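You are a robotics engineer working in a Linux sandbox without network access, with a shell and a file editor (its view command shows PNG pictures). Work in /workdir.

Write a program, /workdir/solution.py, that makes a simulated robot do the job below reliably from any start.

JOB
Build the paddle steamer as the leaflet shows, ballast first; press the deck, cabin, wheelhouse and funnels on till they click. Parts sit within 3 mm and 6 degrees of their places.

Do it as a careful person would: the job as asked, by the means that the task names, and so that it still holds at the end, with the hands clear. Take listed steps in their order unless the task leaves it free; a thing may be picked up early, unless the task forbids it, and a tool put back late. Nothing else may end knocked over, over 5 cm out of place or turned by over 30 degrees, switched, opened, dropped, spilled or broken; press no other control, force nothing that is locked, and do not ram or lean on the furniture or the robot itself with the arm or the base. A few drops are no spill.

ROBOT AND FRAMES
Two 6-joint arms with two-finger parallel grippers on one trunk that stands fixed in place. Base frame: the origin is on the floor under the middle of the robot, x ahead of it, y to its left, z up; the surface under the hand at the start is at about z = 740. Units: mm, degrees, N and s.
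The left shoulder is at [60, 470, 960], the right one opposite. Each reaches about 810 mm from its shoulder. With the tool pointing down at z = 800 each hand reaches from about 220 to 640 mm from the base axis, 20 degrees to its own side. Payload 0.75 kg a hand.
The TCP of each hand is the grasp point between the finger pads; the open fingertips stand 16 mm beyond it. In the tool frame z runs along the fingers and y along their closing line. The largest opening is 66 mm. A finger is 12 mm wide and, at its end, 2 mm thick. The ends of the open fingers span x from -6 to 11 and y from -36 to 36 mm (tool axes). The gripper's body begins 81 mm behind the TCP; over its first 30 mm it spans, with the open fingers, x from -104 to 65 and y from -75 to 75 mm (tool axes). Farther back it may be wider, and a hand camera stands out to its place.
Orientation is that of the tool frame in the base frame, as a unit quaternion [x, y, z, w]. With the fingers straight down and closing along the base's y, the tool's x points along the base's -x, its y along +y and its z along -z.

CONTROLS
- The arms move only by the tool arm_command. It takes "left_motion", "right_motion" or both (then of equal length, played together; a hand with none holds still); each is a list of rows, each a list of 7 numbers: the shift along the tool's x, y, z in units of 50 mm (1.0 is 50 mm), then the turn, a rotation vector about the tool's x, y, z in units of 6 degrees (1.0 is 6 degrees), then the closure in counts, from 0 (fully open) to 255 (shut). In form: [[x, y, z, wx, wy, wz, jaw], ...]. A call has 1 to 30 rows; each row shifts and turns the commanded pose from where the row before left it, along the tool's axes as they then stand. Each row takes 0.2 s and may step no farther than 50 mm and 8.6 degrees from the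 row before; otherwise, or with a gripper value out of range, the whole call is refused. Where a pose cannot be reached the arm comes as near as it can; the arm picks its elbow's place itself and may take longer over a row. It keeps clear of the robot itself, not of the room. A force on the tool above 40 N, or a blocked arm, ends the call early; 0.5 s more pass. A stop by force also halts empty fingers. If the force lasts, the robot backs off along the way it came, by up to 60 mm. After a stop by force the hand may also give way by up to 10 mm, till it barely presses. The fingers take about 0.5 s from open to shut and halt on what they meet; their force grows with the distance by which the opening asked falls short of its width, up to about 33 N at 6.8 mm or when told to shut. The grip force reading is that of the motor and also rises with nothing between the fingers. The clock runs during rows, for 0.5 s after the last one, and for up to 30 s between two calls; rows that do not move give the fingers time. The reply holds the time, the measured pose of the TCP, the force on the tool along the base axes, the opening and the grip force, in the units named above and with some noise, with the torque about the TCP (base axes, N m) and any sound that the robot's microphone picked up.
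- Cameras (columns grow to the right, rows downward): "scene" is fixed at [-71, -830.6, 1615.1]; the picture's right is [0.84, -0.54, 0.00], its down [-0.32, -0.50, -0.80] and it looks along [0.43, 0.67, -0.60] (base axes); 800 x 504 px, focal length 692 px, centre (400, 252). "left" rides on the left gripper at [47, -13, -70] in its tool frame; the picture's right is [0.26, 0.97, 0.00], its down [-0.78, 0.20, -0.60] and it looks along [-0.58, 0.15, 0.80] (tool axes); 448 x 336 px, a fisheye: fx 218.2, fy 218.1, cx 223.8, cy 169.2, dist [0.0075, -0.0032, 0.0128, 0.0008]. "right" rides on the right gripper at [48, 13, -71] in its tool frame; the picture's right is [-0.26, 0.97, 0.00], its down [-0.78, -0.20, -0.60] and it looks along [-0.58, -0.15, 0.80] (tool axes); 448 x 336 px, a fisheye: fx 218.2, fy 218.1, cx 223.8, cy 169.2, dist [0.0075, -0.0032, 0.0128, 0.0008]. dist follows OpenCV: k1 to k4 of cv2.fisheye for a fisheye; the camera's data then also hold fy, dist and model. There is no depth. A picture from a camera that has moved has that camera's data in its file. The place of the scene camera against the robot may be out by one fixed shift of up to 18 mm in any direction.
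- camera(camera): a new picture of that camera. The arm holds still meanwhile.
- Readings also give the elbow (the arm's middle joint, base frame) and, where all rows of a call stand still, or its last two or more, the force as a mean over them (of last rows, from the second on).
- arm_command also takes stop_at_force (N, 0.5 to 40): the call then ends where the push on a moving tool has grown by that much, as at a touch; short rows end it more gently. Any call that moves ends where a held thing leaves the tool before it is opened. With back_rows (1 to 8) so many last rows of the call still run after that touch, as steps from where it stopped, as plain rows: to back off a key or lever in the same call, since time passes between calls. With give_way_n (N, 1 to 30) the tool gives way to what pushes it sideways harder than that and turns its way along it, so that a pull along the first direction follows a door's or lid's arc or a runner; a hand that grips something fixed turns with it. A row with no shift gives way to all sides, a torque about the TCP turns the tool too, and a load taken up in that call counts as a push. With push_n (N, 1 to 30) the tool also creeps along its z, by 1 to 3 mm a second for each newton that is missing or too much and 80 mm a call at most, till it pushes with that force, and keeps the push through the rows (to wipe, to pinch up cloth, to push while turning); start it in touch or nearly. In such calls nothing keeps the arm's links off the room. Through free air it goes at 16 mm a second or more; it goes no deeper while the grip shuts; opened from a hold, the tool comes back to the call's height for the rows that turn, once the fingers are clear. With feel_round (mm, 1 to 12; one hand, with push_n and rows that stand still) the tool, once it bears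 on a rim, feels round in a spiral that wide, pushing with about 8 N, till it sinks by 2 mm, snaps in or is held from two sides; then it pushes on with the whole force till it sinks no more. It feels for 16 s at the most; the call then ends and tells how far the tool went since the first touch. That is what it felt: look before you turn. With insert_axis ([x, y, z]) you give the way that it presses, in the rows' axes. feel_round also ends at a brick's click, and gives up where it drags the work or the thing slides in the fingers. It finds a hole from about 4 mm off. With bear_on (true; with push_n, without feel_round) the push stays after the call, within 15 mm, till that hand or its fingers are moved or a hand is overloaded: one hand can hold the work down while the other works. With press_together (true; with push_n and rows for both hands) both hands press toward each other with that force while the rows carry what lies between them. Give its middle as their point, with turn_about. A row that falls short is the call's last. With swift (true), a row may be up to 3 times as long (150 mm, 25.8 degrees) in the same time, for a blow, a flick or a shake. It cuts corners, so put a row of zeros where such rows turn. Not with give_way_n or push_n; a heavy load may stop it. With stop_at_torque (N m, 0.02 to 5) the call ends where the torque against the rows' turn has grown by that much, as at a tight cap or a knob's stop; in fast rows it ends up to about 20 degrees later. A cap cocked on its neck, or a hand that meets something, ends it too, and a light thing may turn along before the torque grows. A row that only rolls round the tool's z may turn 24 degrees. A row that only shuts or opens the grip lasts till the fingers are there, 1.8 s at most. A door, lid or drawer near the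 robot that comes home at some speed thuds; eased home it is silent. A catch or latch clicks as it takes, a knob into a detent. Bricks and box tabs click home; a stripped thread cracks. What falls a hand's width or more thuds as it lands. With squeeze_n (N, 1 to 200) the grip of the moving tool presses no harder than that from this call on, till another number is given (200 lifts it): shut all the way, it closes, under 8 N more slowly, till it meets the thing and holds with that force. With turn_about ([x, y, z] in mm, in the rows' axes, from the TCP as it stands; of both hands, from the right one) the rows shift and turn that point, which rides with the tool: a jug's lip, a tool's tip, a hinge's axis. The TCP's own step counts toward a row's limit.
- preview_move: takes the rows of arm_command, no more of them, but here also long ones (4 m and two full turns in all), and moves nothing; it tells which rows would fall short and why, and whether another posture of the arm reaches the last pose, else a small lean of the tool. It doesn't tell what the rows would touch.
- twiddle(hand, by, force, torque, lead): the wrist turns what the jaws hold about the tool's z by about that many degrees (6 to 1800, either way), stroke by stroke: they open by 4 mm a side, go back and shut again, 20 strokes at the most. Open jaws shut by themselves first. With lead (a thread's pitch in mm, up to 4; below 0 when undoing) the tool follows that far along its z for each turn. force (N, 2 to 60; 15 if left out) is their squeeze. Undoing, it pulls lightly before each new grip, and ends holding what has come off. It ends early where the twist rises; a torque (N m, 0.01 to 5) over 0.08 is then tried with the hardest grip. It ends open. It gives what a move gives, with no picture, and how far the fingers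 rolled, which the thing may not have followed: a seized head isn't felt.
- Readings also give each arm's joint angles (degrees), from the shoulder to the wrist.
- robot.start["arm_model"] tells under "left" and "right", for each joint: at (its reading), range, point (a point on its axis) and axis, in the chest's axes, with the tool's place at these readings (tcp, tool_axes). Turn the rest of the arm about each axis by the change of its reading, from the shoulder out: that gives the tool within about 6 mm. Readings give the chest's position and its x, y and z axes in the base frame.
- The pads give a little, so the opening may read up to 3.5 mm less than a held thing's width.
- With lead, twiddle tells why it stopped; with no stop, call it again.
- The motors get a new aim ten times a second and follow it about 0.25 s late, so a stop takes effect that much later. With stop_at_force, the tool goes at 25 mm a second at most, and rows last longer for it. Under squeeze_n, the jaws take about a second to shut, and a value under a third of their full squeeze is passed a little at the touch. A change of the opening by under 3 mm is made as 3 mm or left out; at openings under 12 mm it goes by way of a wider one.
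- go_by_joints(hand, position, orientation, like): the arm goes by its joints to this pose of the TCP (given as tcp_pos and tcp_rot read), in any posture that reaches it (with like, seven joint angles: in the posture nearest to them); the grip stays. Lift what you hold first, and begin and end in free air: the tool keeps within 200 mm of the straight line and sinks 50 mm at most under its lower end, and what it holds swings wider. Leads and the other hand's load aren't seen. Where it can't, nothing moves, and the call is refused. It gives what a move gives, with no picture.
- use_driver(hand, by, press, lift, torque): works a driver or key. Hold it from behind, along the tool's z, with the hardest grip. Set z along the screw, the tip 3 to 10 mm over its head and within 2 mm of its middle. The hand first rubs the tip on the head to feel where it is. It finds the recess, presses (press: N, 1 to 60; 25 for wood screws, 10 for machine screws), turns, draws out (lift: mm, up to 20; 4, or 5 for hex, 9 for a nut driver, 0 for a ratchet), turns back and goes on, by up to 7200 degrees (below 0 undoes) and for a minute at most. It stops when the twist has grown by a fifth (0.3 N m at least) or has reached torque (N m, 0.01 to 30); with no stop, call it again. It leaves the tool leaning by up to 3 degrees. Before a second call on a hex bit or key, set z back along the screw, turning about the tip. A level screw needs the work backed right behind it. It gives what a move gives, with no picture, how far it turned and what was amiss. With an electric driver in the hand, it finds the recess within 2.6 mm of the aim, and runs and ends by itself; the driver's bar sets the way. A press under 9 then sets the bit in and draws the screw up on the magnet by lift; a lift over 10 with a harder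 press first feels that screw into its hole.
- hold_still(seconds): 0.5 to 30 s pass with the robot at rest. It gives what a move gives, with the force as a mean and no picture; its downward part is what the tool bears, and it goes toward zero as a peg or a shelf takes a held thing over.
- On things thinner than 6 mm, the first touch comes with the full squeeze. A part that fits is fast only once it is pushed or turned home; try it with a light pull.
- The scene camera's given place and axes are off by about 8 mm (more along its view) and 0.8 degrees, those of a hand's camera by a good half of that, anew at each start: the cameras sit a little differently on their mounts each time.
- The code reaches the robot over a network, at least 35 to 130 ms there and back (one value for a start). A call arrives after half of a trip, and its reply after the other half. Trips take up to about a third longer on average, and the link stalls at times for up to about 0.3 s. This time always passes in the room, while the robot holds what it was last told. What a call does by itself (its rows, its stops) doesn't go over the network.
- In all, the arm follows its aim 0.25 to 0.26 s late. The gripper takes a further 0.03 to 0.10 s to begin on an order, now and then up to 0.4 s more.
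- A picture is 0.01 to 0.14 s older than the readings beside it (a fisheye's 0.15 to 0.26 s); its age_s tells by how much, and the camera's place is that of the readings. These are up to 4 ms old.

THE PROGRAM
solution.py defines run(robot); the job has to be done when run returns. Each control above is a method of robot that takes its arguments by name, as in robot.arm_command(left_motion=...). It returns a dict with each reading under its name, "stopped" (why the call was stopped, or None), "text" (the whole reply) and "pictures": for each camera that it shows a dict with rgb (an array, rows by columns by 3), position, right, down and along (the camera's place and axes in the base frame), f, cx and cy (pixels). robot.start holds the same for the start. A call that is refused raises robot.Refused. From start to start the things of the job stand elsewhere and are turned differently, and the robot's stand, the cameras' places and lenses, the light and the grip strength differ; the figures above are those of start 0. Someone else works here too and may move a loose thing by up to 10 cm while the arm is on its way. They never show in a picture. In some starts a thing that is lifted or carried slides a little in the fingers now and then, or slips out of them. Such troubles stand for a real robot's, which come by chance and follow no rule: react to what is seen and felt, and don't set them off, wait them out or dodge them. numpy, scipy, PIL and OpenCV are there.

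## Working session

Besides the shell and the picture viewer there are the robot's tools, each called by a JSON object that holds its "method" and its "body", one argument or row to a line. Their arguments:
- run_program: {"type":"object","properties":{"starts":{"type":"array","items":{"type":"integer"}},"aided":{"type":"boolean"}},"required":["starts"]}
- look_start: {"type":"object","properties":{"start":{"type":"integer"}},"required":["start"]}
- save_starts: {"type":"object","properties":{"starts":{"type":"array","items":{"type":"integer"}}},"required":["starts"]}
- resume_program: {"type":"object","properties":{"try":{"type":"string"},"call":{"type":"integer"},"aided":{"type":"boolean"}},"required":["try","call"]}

Start 0 reads:
time: 0.0
left_tcp_pos: [375.0, 182.8, 997.0]
left_tcp_rot: [0.002, 1.0, 0.007, -0.009]
left_force: [0.6, -0.3, 0.6]
left_torque: [0.02, 0.06, 0.01]
left_finger_gap: 66.0
left_finger_force: 0.0
left_joint angles: [42.3, 14.6, 0.0, 82.8, 0.1, 83.9, 42.1]
left_elbow: [159.2, 380.1, 1234.9]
right_tcp_pos: [267.4, -109.4, 1059.7]
right_tcp_rot: [-0.002, 1.0, -0.009, -0.005]
right_force: [-0.2, 0.5, 0.2]
right_torque: [0.0, 0.01, -0.01]
right_finger_gap: 66.0
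right_finger_force: 0.1
right_joint angles: [60.1, 12.0, 0.0, 74.4, 0.0, 94.8, 59.8]
right_elbow: [120.0, -365.1, 1240.8]
chest position: [-0.0, 0.1, 959.9]
chest axes: [[1.0, -0.0002, 0.0], [0.0002, 1.0, 0.0], [0.0, 0.0, 1.0]]
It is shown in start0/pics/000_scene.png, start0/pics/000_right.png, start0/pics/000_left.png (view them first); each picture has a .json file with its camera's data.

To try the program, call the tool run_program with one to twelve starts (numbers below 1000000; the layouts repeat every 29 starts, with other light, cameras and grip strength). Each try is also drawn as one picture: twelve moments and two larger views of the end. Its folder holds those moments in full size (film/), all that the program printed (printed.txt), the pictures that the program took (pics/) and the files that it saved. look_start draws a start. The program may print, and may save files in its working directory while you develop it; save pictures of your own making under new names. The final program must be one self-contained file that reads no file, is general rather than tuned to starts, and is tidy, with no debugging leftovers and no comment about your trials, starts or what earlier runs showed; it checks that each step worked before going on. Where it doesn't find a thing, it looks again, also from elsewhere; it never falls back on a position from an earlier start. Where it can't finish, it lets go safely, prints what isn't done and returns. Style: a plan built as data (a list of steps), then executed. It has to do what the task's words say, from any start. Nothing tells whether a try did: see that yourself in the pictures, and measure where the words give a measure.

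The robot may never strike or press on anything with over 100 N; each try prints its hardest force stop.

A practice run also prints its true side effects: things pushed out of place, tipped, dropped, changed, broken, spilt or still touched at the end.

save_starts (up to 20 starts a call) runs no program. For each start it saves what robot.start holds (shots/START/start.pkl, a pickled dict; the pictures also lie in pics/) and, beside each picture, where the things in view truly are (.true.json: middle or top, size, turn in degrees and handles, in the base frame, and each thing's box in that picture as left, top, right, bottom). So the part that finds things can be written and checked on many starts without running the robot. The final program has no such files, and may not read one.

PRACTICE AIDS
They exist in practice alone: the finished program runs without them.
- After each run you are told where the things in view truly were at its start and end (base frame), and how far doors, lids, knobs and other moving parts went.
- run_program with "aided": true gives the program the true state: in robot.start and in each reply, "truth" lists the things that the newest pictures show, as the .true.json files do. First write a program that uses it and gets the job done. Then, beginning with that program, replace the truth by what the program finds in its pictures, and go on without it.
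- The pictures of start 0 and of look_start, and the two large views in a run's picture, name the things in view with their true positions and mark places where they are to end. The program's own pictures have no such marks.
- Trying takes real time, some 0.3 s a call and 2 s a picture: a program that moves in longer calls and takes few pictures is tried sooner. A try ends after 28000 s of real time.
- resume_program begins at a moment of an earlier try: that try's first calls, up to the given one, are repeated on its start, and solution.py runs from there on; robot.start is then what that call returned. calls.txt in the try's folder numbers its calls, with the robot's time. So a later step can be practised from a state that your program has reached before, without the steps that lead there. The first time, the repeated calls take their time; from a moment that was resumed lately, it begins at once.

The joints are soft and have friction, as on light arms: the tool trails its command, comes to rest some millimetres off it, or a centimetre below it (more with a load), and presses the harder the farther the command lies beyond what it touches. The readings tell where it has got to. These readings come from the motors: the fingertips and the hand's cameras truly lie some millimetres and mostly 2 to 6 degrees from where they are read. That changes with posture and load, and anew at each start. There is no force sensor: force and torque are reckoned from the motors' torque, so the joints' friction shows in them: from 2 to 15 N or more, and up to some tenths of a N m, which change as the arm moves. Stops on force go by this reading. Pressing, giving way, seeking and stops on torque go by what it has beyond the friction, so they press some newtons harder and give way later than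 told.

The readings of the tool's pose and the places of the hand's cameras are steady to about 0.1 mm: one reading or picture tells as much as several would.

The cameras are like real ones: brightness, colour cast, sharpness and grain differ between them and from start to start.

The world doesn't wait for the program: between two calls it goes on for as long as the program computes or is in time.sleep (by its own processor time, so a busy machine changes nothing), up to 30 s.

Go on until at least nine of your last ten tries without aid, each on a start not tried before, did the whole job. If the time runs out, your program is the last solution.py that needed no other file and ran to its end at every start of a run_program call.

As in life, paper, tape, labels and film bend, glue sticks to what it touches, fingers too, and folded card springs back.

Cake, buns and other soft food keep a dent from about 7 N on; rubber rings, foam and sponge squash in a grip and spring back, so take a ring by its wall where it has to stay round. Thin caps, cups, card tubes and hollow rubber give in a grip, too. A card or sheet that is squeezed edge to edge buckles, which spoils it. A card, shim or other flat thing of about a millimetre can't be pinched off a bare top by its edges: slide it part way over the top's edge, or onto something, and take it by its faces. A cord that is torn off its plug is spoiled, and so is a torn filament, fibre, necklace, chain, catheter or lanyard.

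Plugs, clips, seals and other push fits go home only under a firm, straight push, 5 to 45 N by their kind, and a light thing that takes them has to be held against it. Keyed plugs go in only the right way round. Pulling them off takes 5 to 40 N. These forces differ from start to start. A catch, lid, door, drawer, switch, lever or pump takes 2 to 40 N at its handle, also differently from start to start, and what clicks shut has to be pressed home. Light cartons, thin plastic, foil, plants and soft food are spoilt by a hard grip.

```bash
cd /workdir && ls -laR . | head -50 && cat start0/pics/*.json | head -100; nproc; free -g; python3 -c "import numpy, scipy, cv2, PIL; print(numpy.__version__, scipy.__version__, cv2.__version__, PIL.__version__)"; python3 --version
```

```text
.:
total 16
drwxr-xr-x  4 agent agent 4096 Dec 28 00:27 .
drwxr-xr-x 22 root  root  4096 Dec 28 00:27 ..
drwxr-xr-x  2 agent agent 4096 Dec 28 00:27 pics
drwxr-xr-x  3 agent agent 4096 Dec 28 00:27 start0

./pics:
total 8
drwxr-xr-x 2 agent agent 4096 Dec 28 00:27 .
drwxr-xr-x 4 agent agent 4096 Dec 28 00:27 ..

./start0:
total 12
drwxr-xr-x 3 agent agent 4096 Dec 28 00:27 .
drwxr-xr-x 4 agent agent 4096 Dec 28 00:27 ..
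drwxr-xr-x 2 agent agent 4096 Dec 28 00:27 pics

./start0/pics:
total 1040
drwxr-xr-x 2 agent agent   4096 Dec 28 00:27 .
drwxr-xr-x 3 agent agent   4096 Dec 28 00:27 ..
-rw-r--r-- 1 agent agent    272 Jan  1  1970 000_left.json
-rw-r--r-- 1 agent agent 233834 Jan  1  1970 000_left.png
-rw-r--r-- 1 agent agent    273 Jan  1  1970 000_right.json
-rw-r--r-- 1 agent agent 228684 Jan  1  1970 000_right.png
-rw-r--r-- 1 agent agent    197 Jan  1  1970 000_scene.json
-rw-r--r-- 1 agent agent 573768 Jan  1  1970 000_scene.png
{"position": [328.7, 168.6, 1067.9], "right": [-0.2515, 0.9677, 0.0186], "down": [0.7864, 0.1931, 0.5868], "along": [0.5642, 0.1623, -0.8095], "f": 218.2, "cx": 223.8, "cy": 169.2, "fy": 218.1, "dist": [0.0075, -0.0032, 0.0128, 0.0008], "model": "fisheye", "age_s": 0.211}{"position": [220.0, -95.8, 1131.8], "right": [0.253, 0.9673, -0.0199], "down": [0.7821, -0.1924, 0.5927], "along": [0.5695, -0.1655, -0.8052], "f": 218.2, "cx": 223.8, "cy": 169.2, "fy": 218.1, "dist": [0.0075, -0.0032, 0.0128, 0.0008], "model": "fisheye", "age_s": 0.152}{"position": [-71.0, -830.6, 1615.1], "right": [0.8409, -0.5412, 0.0], "down": [-0.3229, -0.5018, -0.8025], "along": [0.4343, 0.6748, -0.5967], "f": 692.4, "cx": 400.0, "cy": 252.0, "age_s": 0.106}2
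               total        used        free      shared  buff/cache   available
Mem:               3           0           3           0           0           3
Swap:              0           0           0
2.3.5 1.16.1 4.12.0 12.3.0
Python 3.13.15
```

View /workdir/start0/pics/000_scene.png

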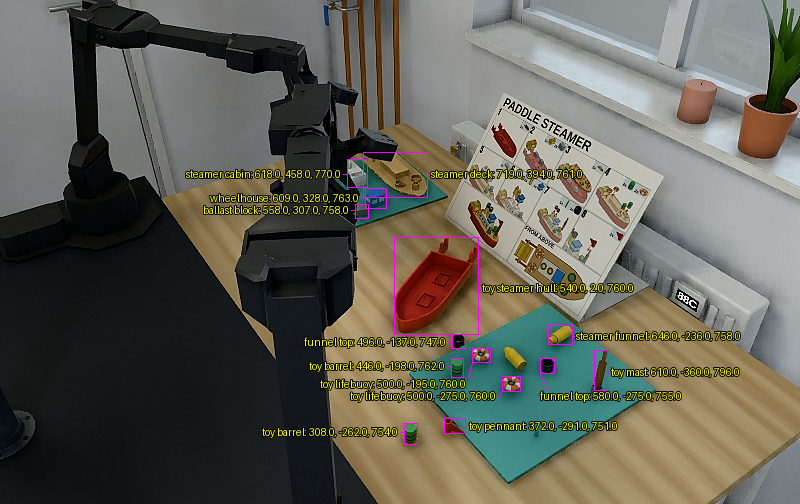

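View /workdir/start0/pics/000_right.png

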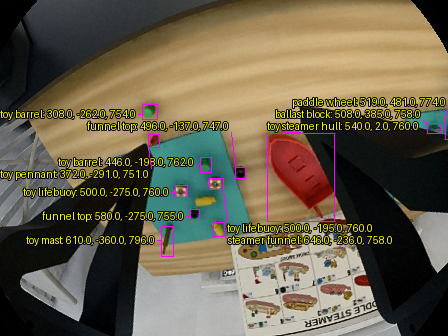

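View /workdir/start0/pics/000_left.png

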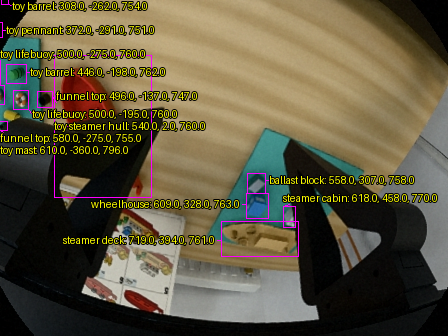

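{"method": "save_starts", "body": {
  "starts": [0,1,2,3,4,5,6,7,8,9,10,11,12,13,14,15,16,17,18,19]
}}

```text
shots/0: start.pkl, pics/000_scene.true.json, pics/000_right.true.json, pics/000_left.true.json
shots/1: start.pkl, pics/000_scene.true.json, pics/000_right.true.json, pics/000_left.true.json
shots/2: start.pkl, pics/000_scene.true.json, pics/000_right.true.json, pics/000_left.true.json
shots/3: start.pkl, pics/000_scene.true.json, pics/000_right.true.json, pics/000_left.true.json
shots/4: start.pkl, pics/000_scene.true.json, pics/000_right.true.json, pics/000_left.true.json
shots/5: start.pkl, pics/000_scene.true.json, pics/000_right.true.json, pics/000_left.true.json
shots/6: start.pkl, pics/000_scene.true.json, pics/000_right.true.json, pics/000_left.true.json
shots/7: start.pkl, pics/000_scene.true.json, pics/000_right.true.json, pics/000_left.true.json
shots/8: start.pkl, pics/000_scene.true.json, pics/000_right.true.json, pics/000_left.true.json
shots/9: start.pkl, pics/000_scene.true.json, pics/000_right.true.json, pics/000_left.true.json
shots/10: start.pkl, pics/000_scene.true.json, pics/000_right.true.json, pics/000_left.true.json
shots/11: start.pkl, pics/000_scene.true.json, pics/000_right.true.json, pics/000_left.true.json
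shots/12: start.pkl, pics/000_scene.true.json, pics/000_right.true.json, pics/000_left.true.json
shots/13: start.pkl, pics/000_scene.true.json, pics/000_right.true.json, pics/000_left.true.json
shots/14: start.pkl, pics/000_scene.true.json, pics/000_right.true.json, pics/000_left.true.json
shots/15: start.pkl, pics/000_scene.true.json, pics/000_right.true.json, pics/000_left.true.json
shots/16: start.pkl, pics/000_scene.true.json, pics/000_right.true.json, pics/000_left.true.json
shots/17: start.pkl, pics/000_scene.true.json, pics/000_right.true.json, pics/000_left.true.json
shots/18: start.pkl, pics/000_scene.true.json, pics/000_right.true.json, pics/000_left.true.json
shots/19: start.pkl, pics/000_scene.true.json, pics/000_right.true.json, pics/000_left.true.json
```

{"method": "save_starts", "body": {
  "starts": [20,21,22,23,24,25,26,27,28]
}}

```text
shots/20: start.pkl, pics/000_scene.true.json, pics/000_right.true.json, pics/000_left.true.json
shots/21: start.pkl, pics/000_scene.true.json, pics/000_right.true.json, pics/000_left.true.json
shots/22: start.pkl, pics/000_scene.true.json, pics/000_right.true.json, pics/000_left.true.json
shots/23: start.pkl, pics/000_scene.true.json, pics/000_right.true.json, pics/000_left.true.json
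shots/24: start.pkl, pics/000_scene.true.json, pics/000_right.true.json, pics/000_left.true.json
shots/25: start.pkl, pics/000_scene.true.json, pics/000_right.true.json, pics/000_left.true.json
shots/26: start.pkl, pics/000_scene.true.json, pics/000_right.true.json, pics/000_left.true.json
shots/27: start.pkl, pics/000_scene.true.json, pics/000_right.true.json, pics/000_left.true.json
shots/28: start.pkl, pics/000_scene.true.json, pics/000_right.true.json, pics/000_left.true.json
```

```bash
cd /workdir; ls -R shots/0; cat shots/0/pics/*.true.json; python3 -c "
import pickle
d=pickle.load(open('shots/0/start.pkl','rb'))
for k,v in d.items():
    if k=='pictures':
        for c,p in v.items(): print(c,{a:(b.shape if a=='rgb' else b) for a,b in p.items()})
    else: print(k,v)
"
```

```text
shots/0:
pics
start.pkl

shots/0/pics:
000_left.json
000_left.png
000_left.true.json
000_right.json
000_right.png
000_right.true.json
000_scene.json
000_scene.png
000_scene.true.json
{"time_s": 0.0, "things": [{"name": "toy steamer hull", "centre": [540.0, 2.0, 760.0], "size": [262.0, 92.0, 41.0], "yaw": -152.0, "tilt": 0, "foot_top_z": [740.0, 781.0], "box": [54, 55, 151, 197]}, {"name": "ballast block", "centre": [508.0, 385.0, 758.0], "size": [30.0, 20.0, 21.0], "yaw": -94.0, "tilt": 0, "foot_top_z": [748.0, 769.0]}, {"name": "ballast block", "centre": [558.0, 307.0, 758.0], "size": [30.0, 20.0, 21.0], "yaw": -20.0, "tilt": 0, "foot_top_z": [748.0, 769.0], "box": [247, 173, 265, 193]}, {"name": "paddle wheel", "centre": [519.0, 481.0, 774.0], "size": [52.0, 78.0, 52.0], "yaw": -94.0, "tilt": 3, "foot_top_z": [747.0, 801.0]}, {"name": "funnel top", "centre": [496.0, -137.0, 747.0], "size": [22.0, 22.0, 15.0], "yaw": -128.0, "tilt": 0, "foot_top_z": [740.0, 755.0], "box": [37, 91, 52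, 107]}, {"name": "toy lifebuoy", "centre": [500.0, -195.0, 760.0], "size": [30.0, 30.0, 10.0], "yaw": -90.0, "tilt": 0, "foot_top_z": [755.0, 765.0], "box": [13, 90, 28, 109]}, {"name": "toy barrel", "centre": [308.0, -262.0, 754.0], "size": [20.0, 20.0, 28.0], "yaw": 124.0, "tilt": 0, "foot_top_z": [740.0, 768.0], "box": [1, -6, 8, 4]}, {"name": "funnel top", "centre": [580.0, -275.0, 755.0], "size": [22.0, 22.0, 15.0], "yaw": -90.0, "tilt": 0, "foot_top_z": [748.0, 763.0], "box": [-1, 121, 7, 130]}, {"name": "toy lifebuoy", "centre": [500.0, -275.0, 760.0], "size": [30.0, 30.0, 10.0], "yaw": -90.0, "tilt": 0, "foot_top_z": [755.0, 765.0], "box": [-10, 85, 4, 104]}, {"name": "toy barrel", "centre": [446.0, -198.0, 762.0], "size": [20.0, 20.0, 28.0], "yaw": -27.0, "tilt": 0, "foot_top_z": [748.0, 776.0], "box": [6, 64, 26, 83]}, {"name": "toy mast", "centre": [610.0, -360.0, 796.0], "size": [12.0, 12.0, 96.0], "yaw": -90.0, "tilt": 0, "foot_top_z": [748.0, 844.0], "box": [-32, 130, -13, 147]}, {"name": "toy pennant", "centre": [372.0, -291.0, 751.0], "size": [36.0, 12.0, 22.0], "yaw": 117.0, "tilt": 0, "foot_top_z": [740.0, 762.0], "box": [-11, 22, 2, 37]}, {"name": "steamer deck", "centre": [719.0, 394.0, 761.0], "size": [214.0, 92.0, 26.0], "yaw": -94.0, "tilt": 0, "foot_top_z": [748.0, 774.0], "box": [221, 221, 298, 256]}, {"name": "steamer cabin", "centre": [618.0, 458.0, 770.0], "size": [88.0, 46.0, 44.0], "yaw": -94.0, "tilt": 0, "foot_top_z": [748.0, 792.0], "box": [283, 206, 295, 227]}, {"name": "wheelhouse", "centre": [609.0, 328.0, 763.0], "size": [31.0, 39.0, 30.0], "yaw": -94.0, "tilt": 0, "foot_top_z": [748.0, 778.0], "box": [246, 193, 268, 218]}, {"name": "steamer funnel", "centre": [646.0, -236.0, 758.0], "size": [20.0, 20.0, 46.0], "yaw": -175.0, "tilt":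 90, "foot_top_z": [748.0, 768.0]}]}{"time_s": 0.0, "things": [{"name": "toy steamer hull", "centre": [540.0, 2.0, 760.0], "size": [262.0, 92.0, 41.0], "yaw": -152.0, "tilt": 0, "foot_top_z": [740.0, 781.0], "box": [267, 133, 334, 221]}, {"name": "ballast block", "centre": [508.0, 385.0, 758.0], "size": [30.0, 20.0, 21.0], "yaw": -94.0, "tilt": 0, "foot_top_z": [748.0, 769.0], "box": [427, 123, 441, 133]}, {"name": "ballast block", "centre": [558.0, 307.0, 758.0], "size": [30.0, 20.0, 21.0], "yaw": -20.0, "tilt": 0, "foot_top_z": [748.0, 769.0]}, {"name": "paddle wheel", "centre": [519.0, 481.0, 774.0], "size": [52.0, 78.0, 52.0], "yaw": -94.0, "tilt": 3, "foot_top_z": [747.0, 801.0], "box": [445, 113, 471, 139]}, {"name": "funnel top", "centre": [496.0, -137.0, 747.0], "size": [22.0, 22.0, 15.0], "yaw": -128.0, "tilt": 0, "foot_top_z": [740.0, 755.0], "box": [235, 167, 245, 178]}, {"name": "toy lifebuoy", "centre": [500.0, -195.0, 760.0], "size": [30.0, 30.0, 10.0], "yaw": -90.0, "tilt": 0, "foot_top_z": [755.0, 765.0], "box": [209, 178, 223, 189]}, {"name": "toy barrel", "centre": [308.0, -262.0, 754.0], "size": [20.0, 20.0, 28.0], "yaw": 124.0, "tilt": 0, "foot_top_z": [740.0, 768.0], "box": [142, 104, 157, 119]}, {"name": "funnel top", "centre": [580.0, -275.0, 755.0], "size": [22.0, 22.0, 15.0], "yaw": -90.0, "tilt": 0, "foot_top_z": [748.0, 763.0], "box": [190, 209, 199, 219]}, {"name": "toy lifebuoy", "centre": [500.0, -275.0, 760.0], "size": [30.0, 30.0, 10.0], "yaw": -90.0, "tilt": 0, "foot_top_z": [755.0, 765.0], "box": [175, 185, 187, 197]}, {"name": "toy barrel", "centre": [446.0, -198.0, 762.0], "size": [20.0, 20.0, 28.0], "yaw": -27.0, "tilt": 0, "foot_top_z": [748.0, 776.0], "box": [200, 157, 211, 172]}, {"name": "toy mast", "centre": [610.0, -360.0, 796.0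], "size": [12.0, 12.0, 96.0], "yaw": -90.0, "tilt": 0, "foot_top_z": [748.0, 844.0], "box": [161, 226, 173, 256]}, {"name": "toy pennant", "centre": [372.0, -291.0, 751.0], "size": [36.0, 12.0, 22.0], "yaw": 117.0, "tilt": 0, "foot_top_z": [740.0, 762.0], "box": [148, 134, 159, 147]}, {"name": "steamer deck", "centre": [719.0, 394.0, 761.0], "size": [214.0, 92.0, 26.0], "yaw": -94.0, "tilt": 0, "foot_top_z": [748.0, 774.0]}, {"name": "steamer cabin", "centre": [618.0, 458.0, 770.0], "size": [88.0, 46.0, 44.0], "yaw": -94.0, "tilt": 0, "foot_top_z": [748.0, 792.0]}, {"name": "wheelhouse", "centre": [609.0, 328.0, 763.0], "size": [31.0, 39.0, 30.0], "yaw": -94.0, "tilt": 0, "foot_top_z": [748.0, 778.0]}, {"name": "steamer funnel", "centre": [646.0, -236.0, 758.0], "size": [20.0, 20.0, 46.0], "yaw": -175.0, "tilt": 90, "foot_top_z": [748.0, 768.0], "box": [213, 222, 224, 236]}]}{"time_s": 0.0, "things": [{"name": "toy steamer hull", "centre": [540.0, 2.0, 760.0], "size": [262.0, 92.0, 41.0], "yaw": -152.0, "tilt": 0, "foot_top_z": [740.0, 781.0], "box": [394, 237, 478, 334]}, {"name": "ballast block", "centre": [508.0, 385.0, 758.0], "size": [30.0, 20.0, 21.0], "yaw": -94.0, "tilt": 0, "foot_top_z": [748.0, 769.0]}, {"name": "ballast block", "centre": [558.0, 307.0, 758.0], "size": [30.0, 20.0, 21.0], "yaw": -20.0, "tilt": 0, "foot_top_z": [748.0, 769.0], "box": [355, 204, 368, 218]}, {"name": "paddle wheel", "centre": [519.0, 481.0, 774.0], "size": [52.0, 78.0, 52.0], "yaw": -94.0, "tilt": 3, "foot_top_z": [747.0, 801.0]}, {"name": "funnel top", "centre": [496.0, -137.0, 747.0], "size": [22.0, 22.0, 15.0], "yaw": -128.0, "tilt": 0, "foot_top_z": [740.0, 755.0], "box": [452, 334, 465, 348]}, {"name": "toy lifebuoy", "centre": [500.0, -195.0, 760.0], "size": [30.0, 30.0, 10.0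], "yaw": -90.0, "tilt": 0, "foot_top_z": [755.0, 765.0], "box": [472, 348, 490, 362]}, {"name": "toy barrel", "centre": [308.0, -262.0, 754.0], "size": [20.0, 20.0, 28.0], "yaw": 124.0, "tilt": 0, "foot_top_z": [740.0, 768.0], "box": [404, 423, 417, 444]}, {"name": "funnel top", "centre": [580.0, -275.0, 755.0], "size": [22.0, 22.0, 15.0], "yaw": -90.0, "tilt": 0, "foot_top_z": [748.0, 763.0], "box": [540, 358, 554, 373]}, {"name": "toy lifebuoy", "centre": [500.0, -275.0, 760.0], "size": [30.0, 30.0, 10.0], "yaw": -90.0, "tilt": 0, "foot_top_z": [755.0, 765.0], "box": [502, 376, 520, 391]}, {"name": "toy barrel", "centre": [446.0, -198.0, 762.0], "size": [20.0, 20.0, 28.0], "yaw": -27.0, "tilt": 0, "foot_top_z": [748.0, 776.0], "box": [451, 358, 463, 377]}, {"name": "toy mast", "centre": [610.0, -360.0, 796.0], "size": [12.0, 12.0, 96.0], "yaw": -90.0, "tilt": 0, "foot_top_z": [748.0, 844.0], "box": [594, 350, 607, 390]}, {"name": "toy pennant", "centre": [372.0, -291.0, 751.0], "size": [36.0, 12.0, 22.0], "yaw": 117.0, "tilt": 0, "foot_top_z": [740.0, 762.0], "box": [444, 418, 465, 433]}, {"name": "steamer deck", "centre": [719.0, 394.0, 761.0], "size": [214.0, 92.0, 26.0], "yaw": -94.0, "tilt": 0, "foot_top_z": [748.0, 774.0], "box": [363, 152, 427, 197]}, {"name": "steamer cabin", "centre": [618.0, 458.0, 770.0], "size": [88.0, 46.0, 44.0], "yaw": -94.0, "tilt": 0, "foot_top_z": [748.0, 792.0], "box": [347, 159, 367, 187]}, {"name": "wheelhouse", "centre": [609.0, 328.0, 763.0], "size": [31.0, 39.0, 30.0], "yaw": -94.0, "tilt": 0, "foot_top_z": [748.0, 778.0], "box": [365, 188, 386, 208]}, {"name": "steamer funnel", "centre": [646.0, -236.0, 758.0], "size": [20.0, 20.0, 46.0], "yaw": -175.0, "tilt": 90, "foot_top_z": [748.0, 768.0], "box": [548, 325, 572, 344]}]}stopped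 None
text time: 0.0
left_tcp_pos: [375.0, 182.8, 997.0]
left_tcp_rot: [0.002, 1.0, 0.007, -0.009]
left_force: [0.6, -0.3, 0.6]
left_torque: [0.02, 0.06, 0.01]
left_finger_gap: 66.0
left_finger_force: 0.0
left_joint angles: [42.3, 14.6, 0.0, 82.8, 0.1, 83.9, 42.1]
left_elbow: [159.2, 380.1, 1234.9]
right_tcp_pos: [267.4, -109.4, 1059.7]
right_tcp_rot: [-0.002, 1.0, -0.009, -0.005]
right_force: [-0.2, 0.5, 0.2]
right_torque: [0.0, 0.01, -0.01]
right_finger_gap: 66.0
right_finger_force: 0.1
right_joint angles: [60.1, 12.0, 0.0, 74.4, 0.0, 94.8, 59.8]
right_elbow: [120.0, -365.1, 1240.8]
chest position: [-0.0, 0.1, 959.9]
chest axes: [[1.0, -0.0002, 0.0], [0.0002, 1.0, 0.0], [0.0, 0.0, 1.0]]
time 0.0
left_tcp_pos [375.0, 182.8, 997.0]
left_tcp_rot [0.002, 1.0, 0.007, -0.009]
left_force [0.6, -0.3, 0.6]
left_torque [0.02, 0.06, 0.01]
left_finger_gap 66.0
left_finger_force 0.0
left_joint angles [42.3, 14.6, 0.0, 82.8, 0.1, 83.9, 42.1]
left_elbow [159.2, 380.1, 1234.9]
right_tcp_pos [267.4, -109.4, 1059.7]
right_tcp_rot [-0.002, 1.0, -0.009, -0.005]
right_force [-0.2, 0.5, 0.2]
right_torque [0.0, 0.01, -0.01]
right_finger_gap 66.0
right_finger_force 0.1
right_joint angles [60.1, 12.0, 0.0, 74.4, 0.0, 94.8, 59.8]
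right_elbow [120.0, -365.1, 1240.8]
chest position [-0.0, 0.1, 959.9]
chest axes [[1.0, -0.0002, 0.0], [0.0002, 1.0, 0.0], [0.0, 0.0, 1.0]]
scene {'position': array([ -71. , -830.6, 1615.1]), 'right': array([ 0.8409, -0.5412,  0.    ]), 'down': array([-0.3229, -0.5018, -0.8025]), 'along': array([ 0.4343,  0.6748, -0.5967]), 'f': 692.4, 'cx': 400.0, 'cy': 252.0, 'age_s': 0.106, 'rgb': (504, 800, 3)}
right {'position': array([ 220. ,  -95.8, 1131.8]), 'right': array([ 0.253 ,  0.9673, -0.0199]), 'down': array([ 0.7821, -0.1924,  0.5927]), 'along': array([ 0.5695, -0.1655, -0.8052]), 'f': 218.2, 'cx': 223.8, 'cy': 169.2, 'fy': 218.1, 'dist': array([ 0.0075, -0.0032,  0.0128,  0.0008]), 'model': 'fisheye', 'age_s': 0.152, 'rgb': (336, 448, 3)}
left {'position': array([ 328.7,  168.6, 1067.9]), 'right': array([-0.2515,  0.9677,  0.0186]), 'down': array([0.7864, 0.1931, 0.5868]), 'along': array([ 0.5642,  0.1623, -0.8095]), 'f': 218.2, 'cx': 223.8, 'cy': 169.2, 'fy': 218.1, 'dist': array([ 0.0075, -0.0032,  0.0128,  0.0008]), 'model': 'fisheye', 'age_s': 0.211, 'rgb': (336, 448, 3)}
arm_model {'left': {'at': [42.34, 14.62, 0.0, 82.76, 0.07, 83.95, 42.08], 'range': [[-175.0, 175.0], [-104.0, 70.0], [0.0, 0.0], [2.0, 178.0], [-175.0, 175.0], [-105.0, 126.0], [-175.0, 175.0]], 'point': [[60.0, 470.0, -48.1], [60.0, 470.0, 0.0], [60.0, 470.0, 0.0], [158.6, 380.2, 275.3], [305.2, 246.6, 249.6], [378.5, 179.8, 236.7], [376.6, 181.4, 132.0]], 'axis': [[0.0, 0.0, -1.0], [0.6735, 0.7392, 0.0], [0.0, 0.0, 0.0], [0.6735, 0.7392, 0.0], [-0.733, 0.6679, 0.1284], [0.6734, 0.7393, -0.0011], [0.0179, -0.0148, 0.9997]], 'slides': [False, False, False, False, False, False, False], 'tcp': [375.0, 182.8, 37.0], 'tool_axes': [[-0.9998, 0.0034, 0.0171], [0.0037, 0.9999, 0.0147], [-0.0171, 0.0148, -0.9997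]]}, 'right': {'at': [60.08, 12.04, 0.0, 74.43, 0.03, 94.77, 59.8], 'range': [[-175.0, 175.0], [-104.0, 70.0], [0.0, 0.0], [2.0, 178.0], [-175.0, 175.0], [-105.0, 126.0], [-175.0, 175.0]], 'point': [[60.0, -470.0, -48.0], [60.0, -470.0, 0.0], [60.0, -470.0, 0.0], [120.2, -365.3, 281.0], [219.8, -192.3, 293.3], [269.6, -105.8, 299.5], [268.4, -107.7, 194.8]], 'axis': [[0.0, 0.0, 1.0], [-0.8668, 0.4987, 0.0], [0.0, 0.0, 0.0], [-0.8668, 0.4987, 0.0], [0.4978, 0.8651, 0.0617], [-0.8668, 0.4987, 0.0005], [-0.0112, -0.0183, -0.9998]], 'slides': [False, False, False, False, False, False, False], 'tcp': [267.4, -109.4, 99.8], 'tool_axes': [[-0.9999, -0.004, 0.0105], [-0.0042, 0.9998, -0.0183], [-0.0104, -0.0183, -0.9998]]}}
```

```bash
cd /workdir && mkdir -p v && python3 -c "
import pickle, numpy as np, cv2
ims=[]
for s in range(29):
    d=pickle.load(open(f'shots/{s}/start.pkl','rb'))
    im=d['scene']['rgb'].copy()
    cv2.putText(im,str(s),(10,30),0,1,(255,255,0),2)
    ims.append(im)
for k in range(0,29,6):
    g=ims[k:k+6]
    while len(g)<6: g.append(np.zeros_like(ims[0]))
    m=np.vstack([np.hstack(g[i:i+2]) for i in (0,2,4)])
    cv2.imwrite(f'v/scenes{k}.png',m[...,::-1])
d=pickle.load(open('shots/0/start.pkl','rb'))
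im=d['scene']['rgb'][80:340,430:680]
cv2.imwrite('v/leaf0.png',cv2.resize(im,None,fx=5,fy=5,interpolation=cv2.INTER_CUBIC)[...,::-1])
"
```

```text
Traceback (most recent call last):
  File "<string>", line 6, in <module>
    im=d['scene']['rgb'].copy()
       ~^^^^^^^^^
KeyError: 'scene'
```

View /workdir/v/leaf0.png

```text
The path /workdir/v/leaf0.png does not exist. Please provide a valid path.
```

View /workdir/v/scenes0.png

```text
The path /workdir/v/scenes0.png does not exist. Please provide a valid path.
```

```bash
cd /workdir && mkdir -p v && python3 -c "
import pickle, numpy as np, cv2
ims=[]
for s in range(29):
    d=pickle.load(open(f'shots/{s}/start.pkl','rb'))
    im=d['pictures']['scene']['rgb'].copy()
    cv2.putText(im,str(s),(10,30),0,1,(255,255,0),2)
    ims.append(im)
for k in range(0,29,6):
    g=ims[k:k+6]
    while len(g)<6: g.append(np.zeros_like(ims[0]))
    m=np.vstack([np.hstack(g[i:i+2]) for i in (0,2,4)])
    cv2.imwrite(f'v/scenes{k}.png',m[...,::-1])
d=pickle.load(open('shots/0/start.pkl','rb'))
im=d['pictures']['scene']['rgb'][80:340,430:680]
cv2.imwrite('v/leaf0.png',cv2.resize(im,None,fx=5,fy=5,interpolation=cv2.INTER_CUBIC)[...,::-1])
"
```

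```text
(no output)
```

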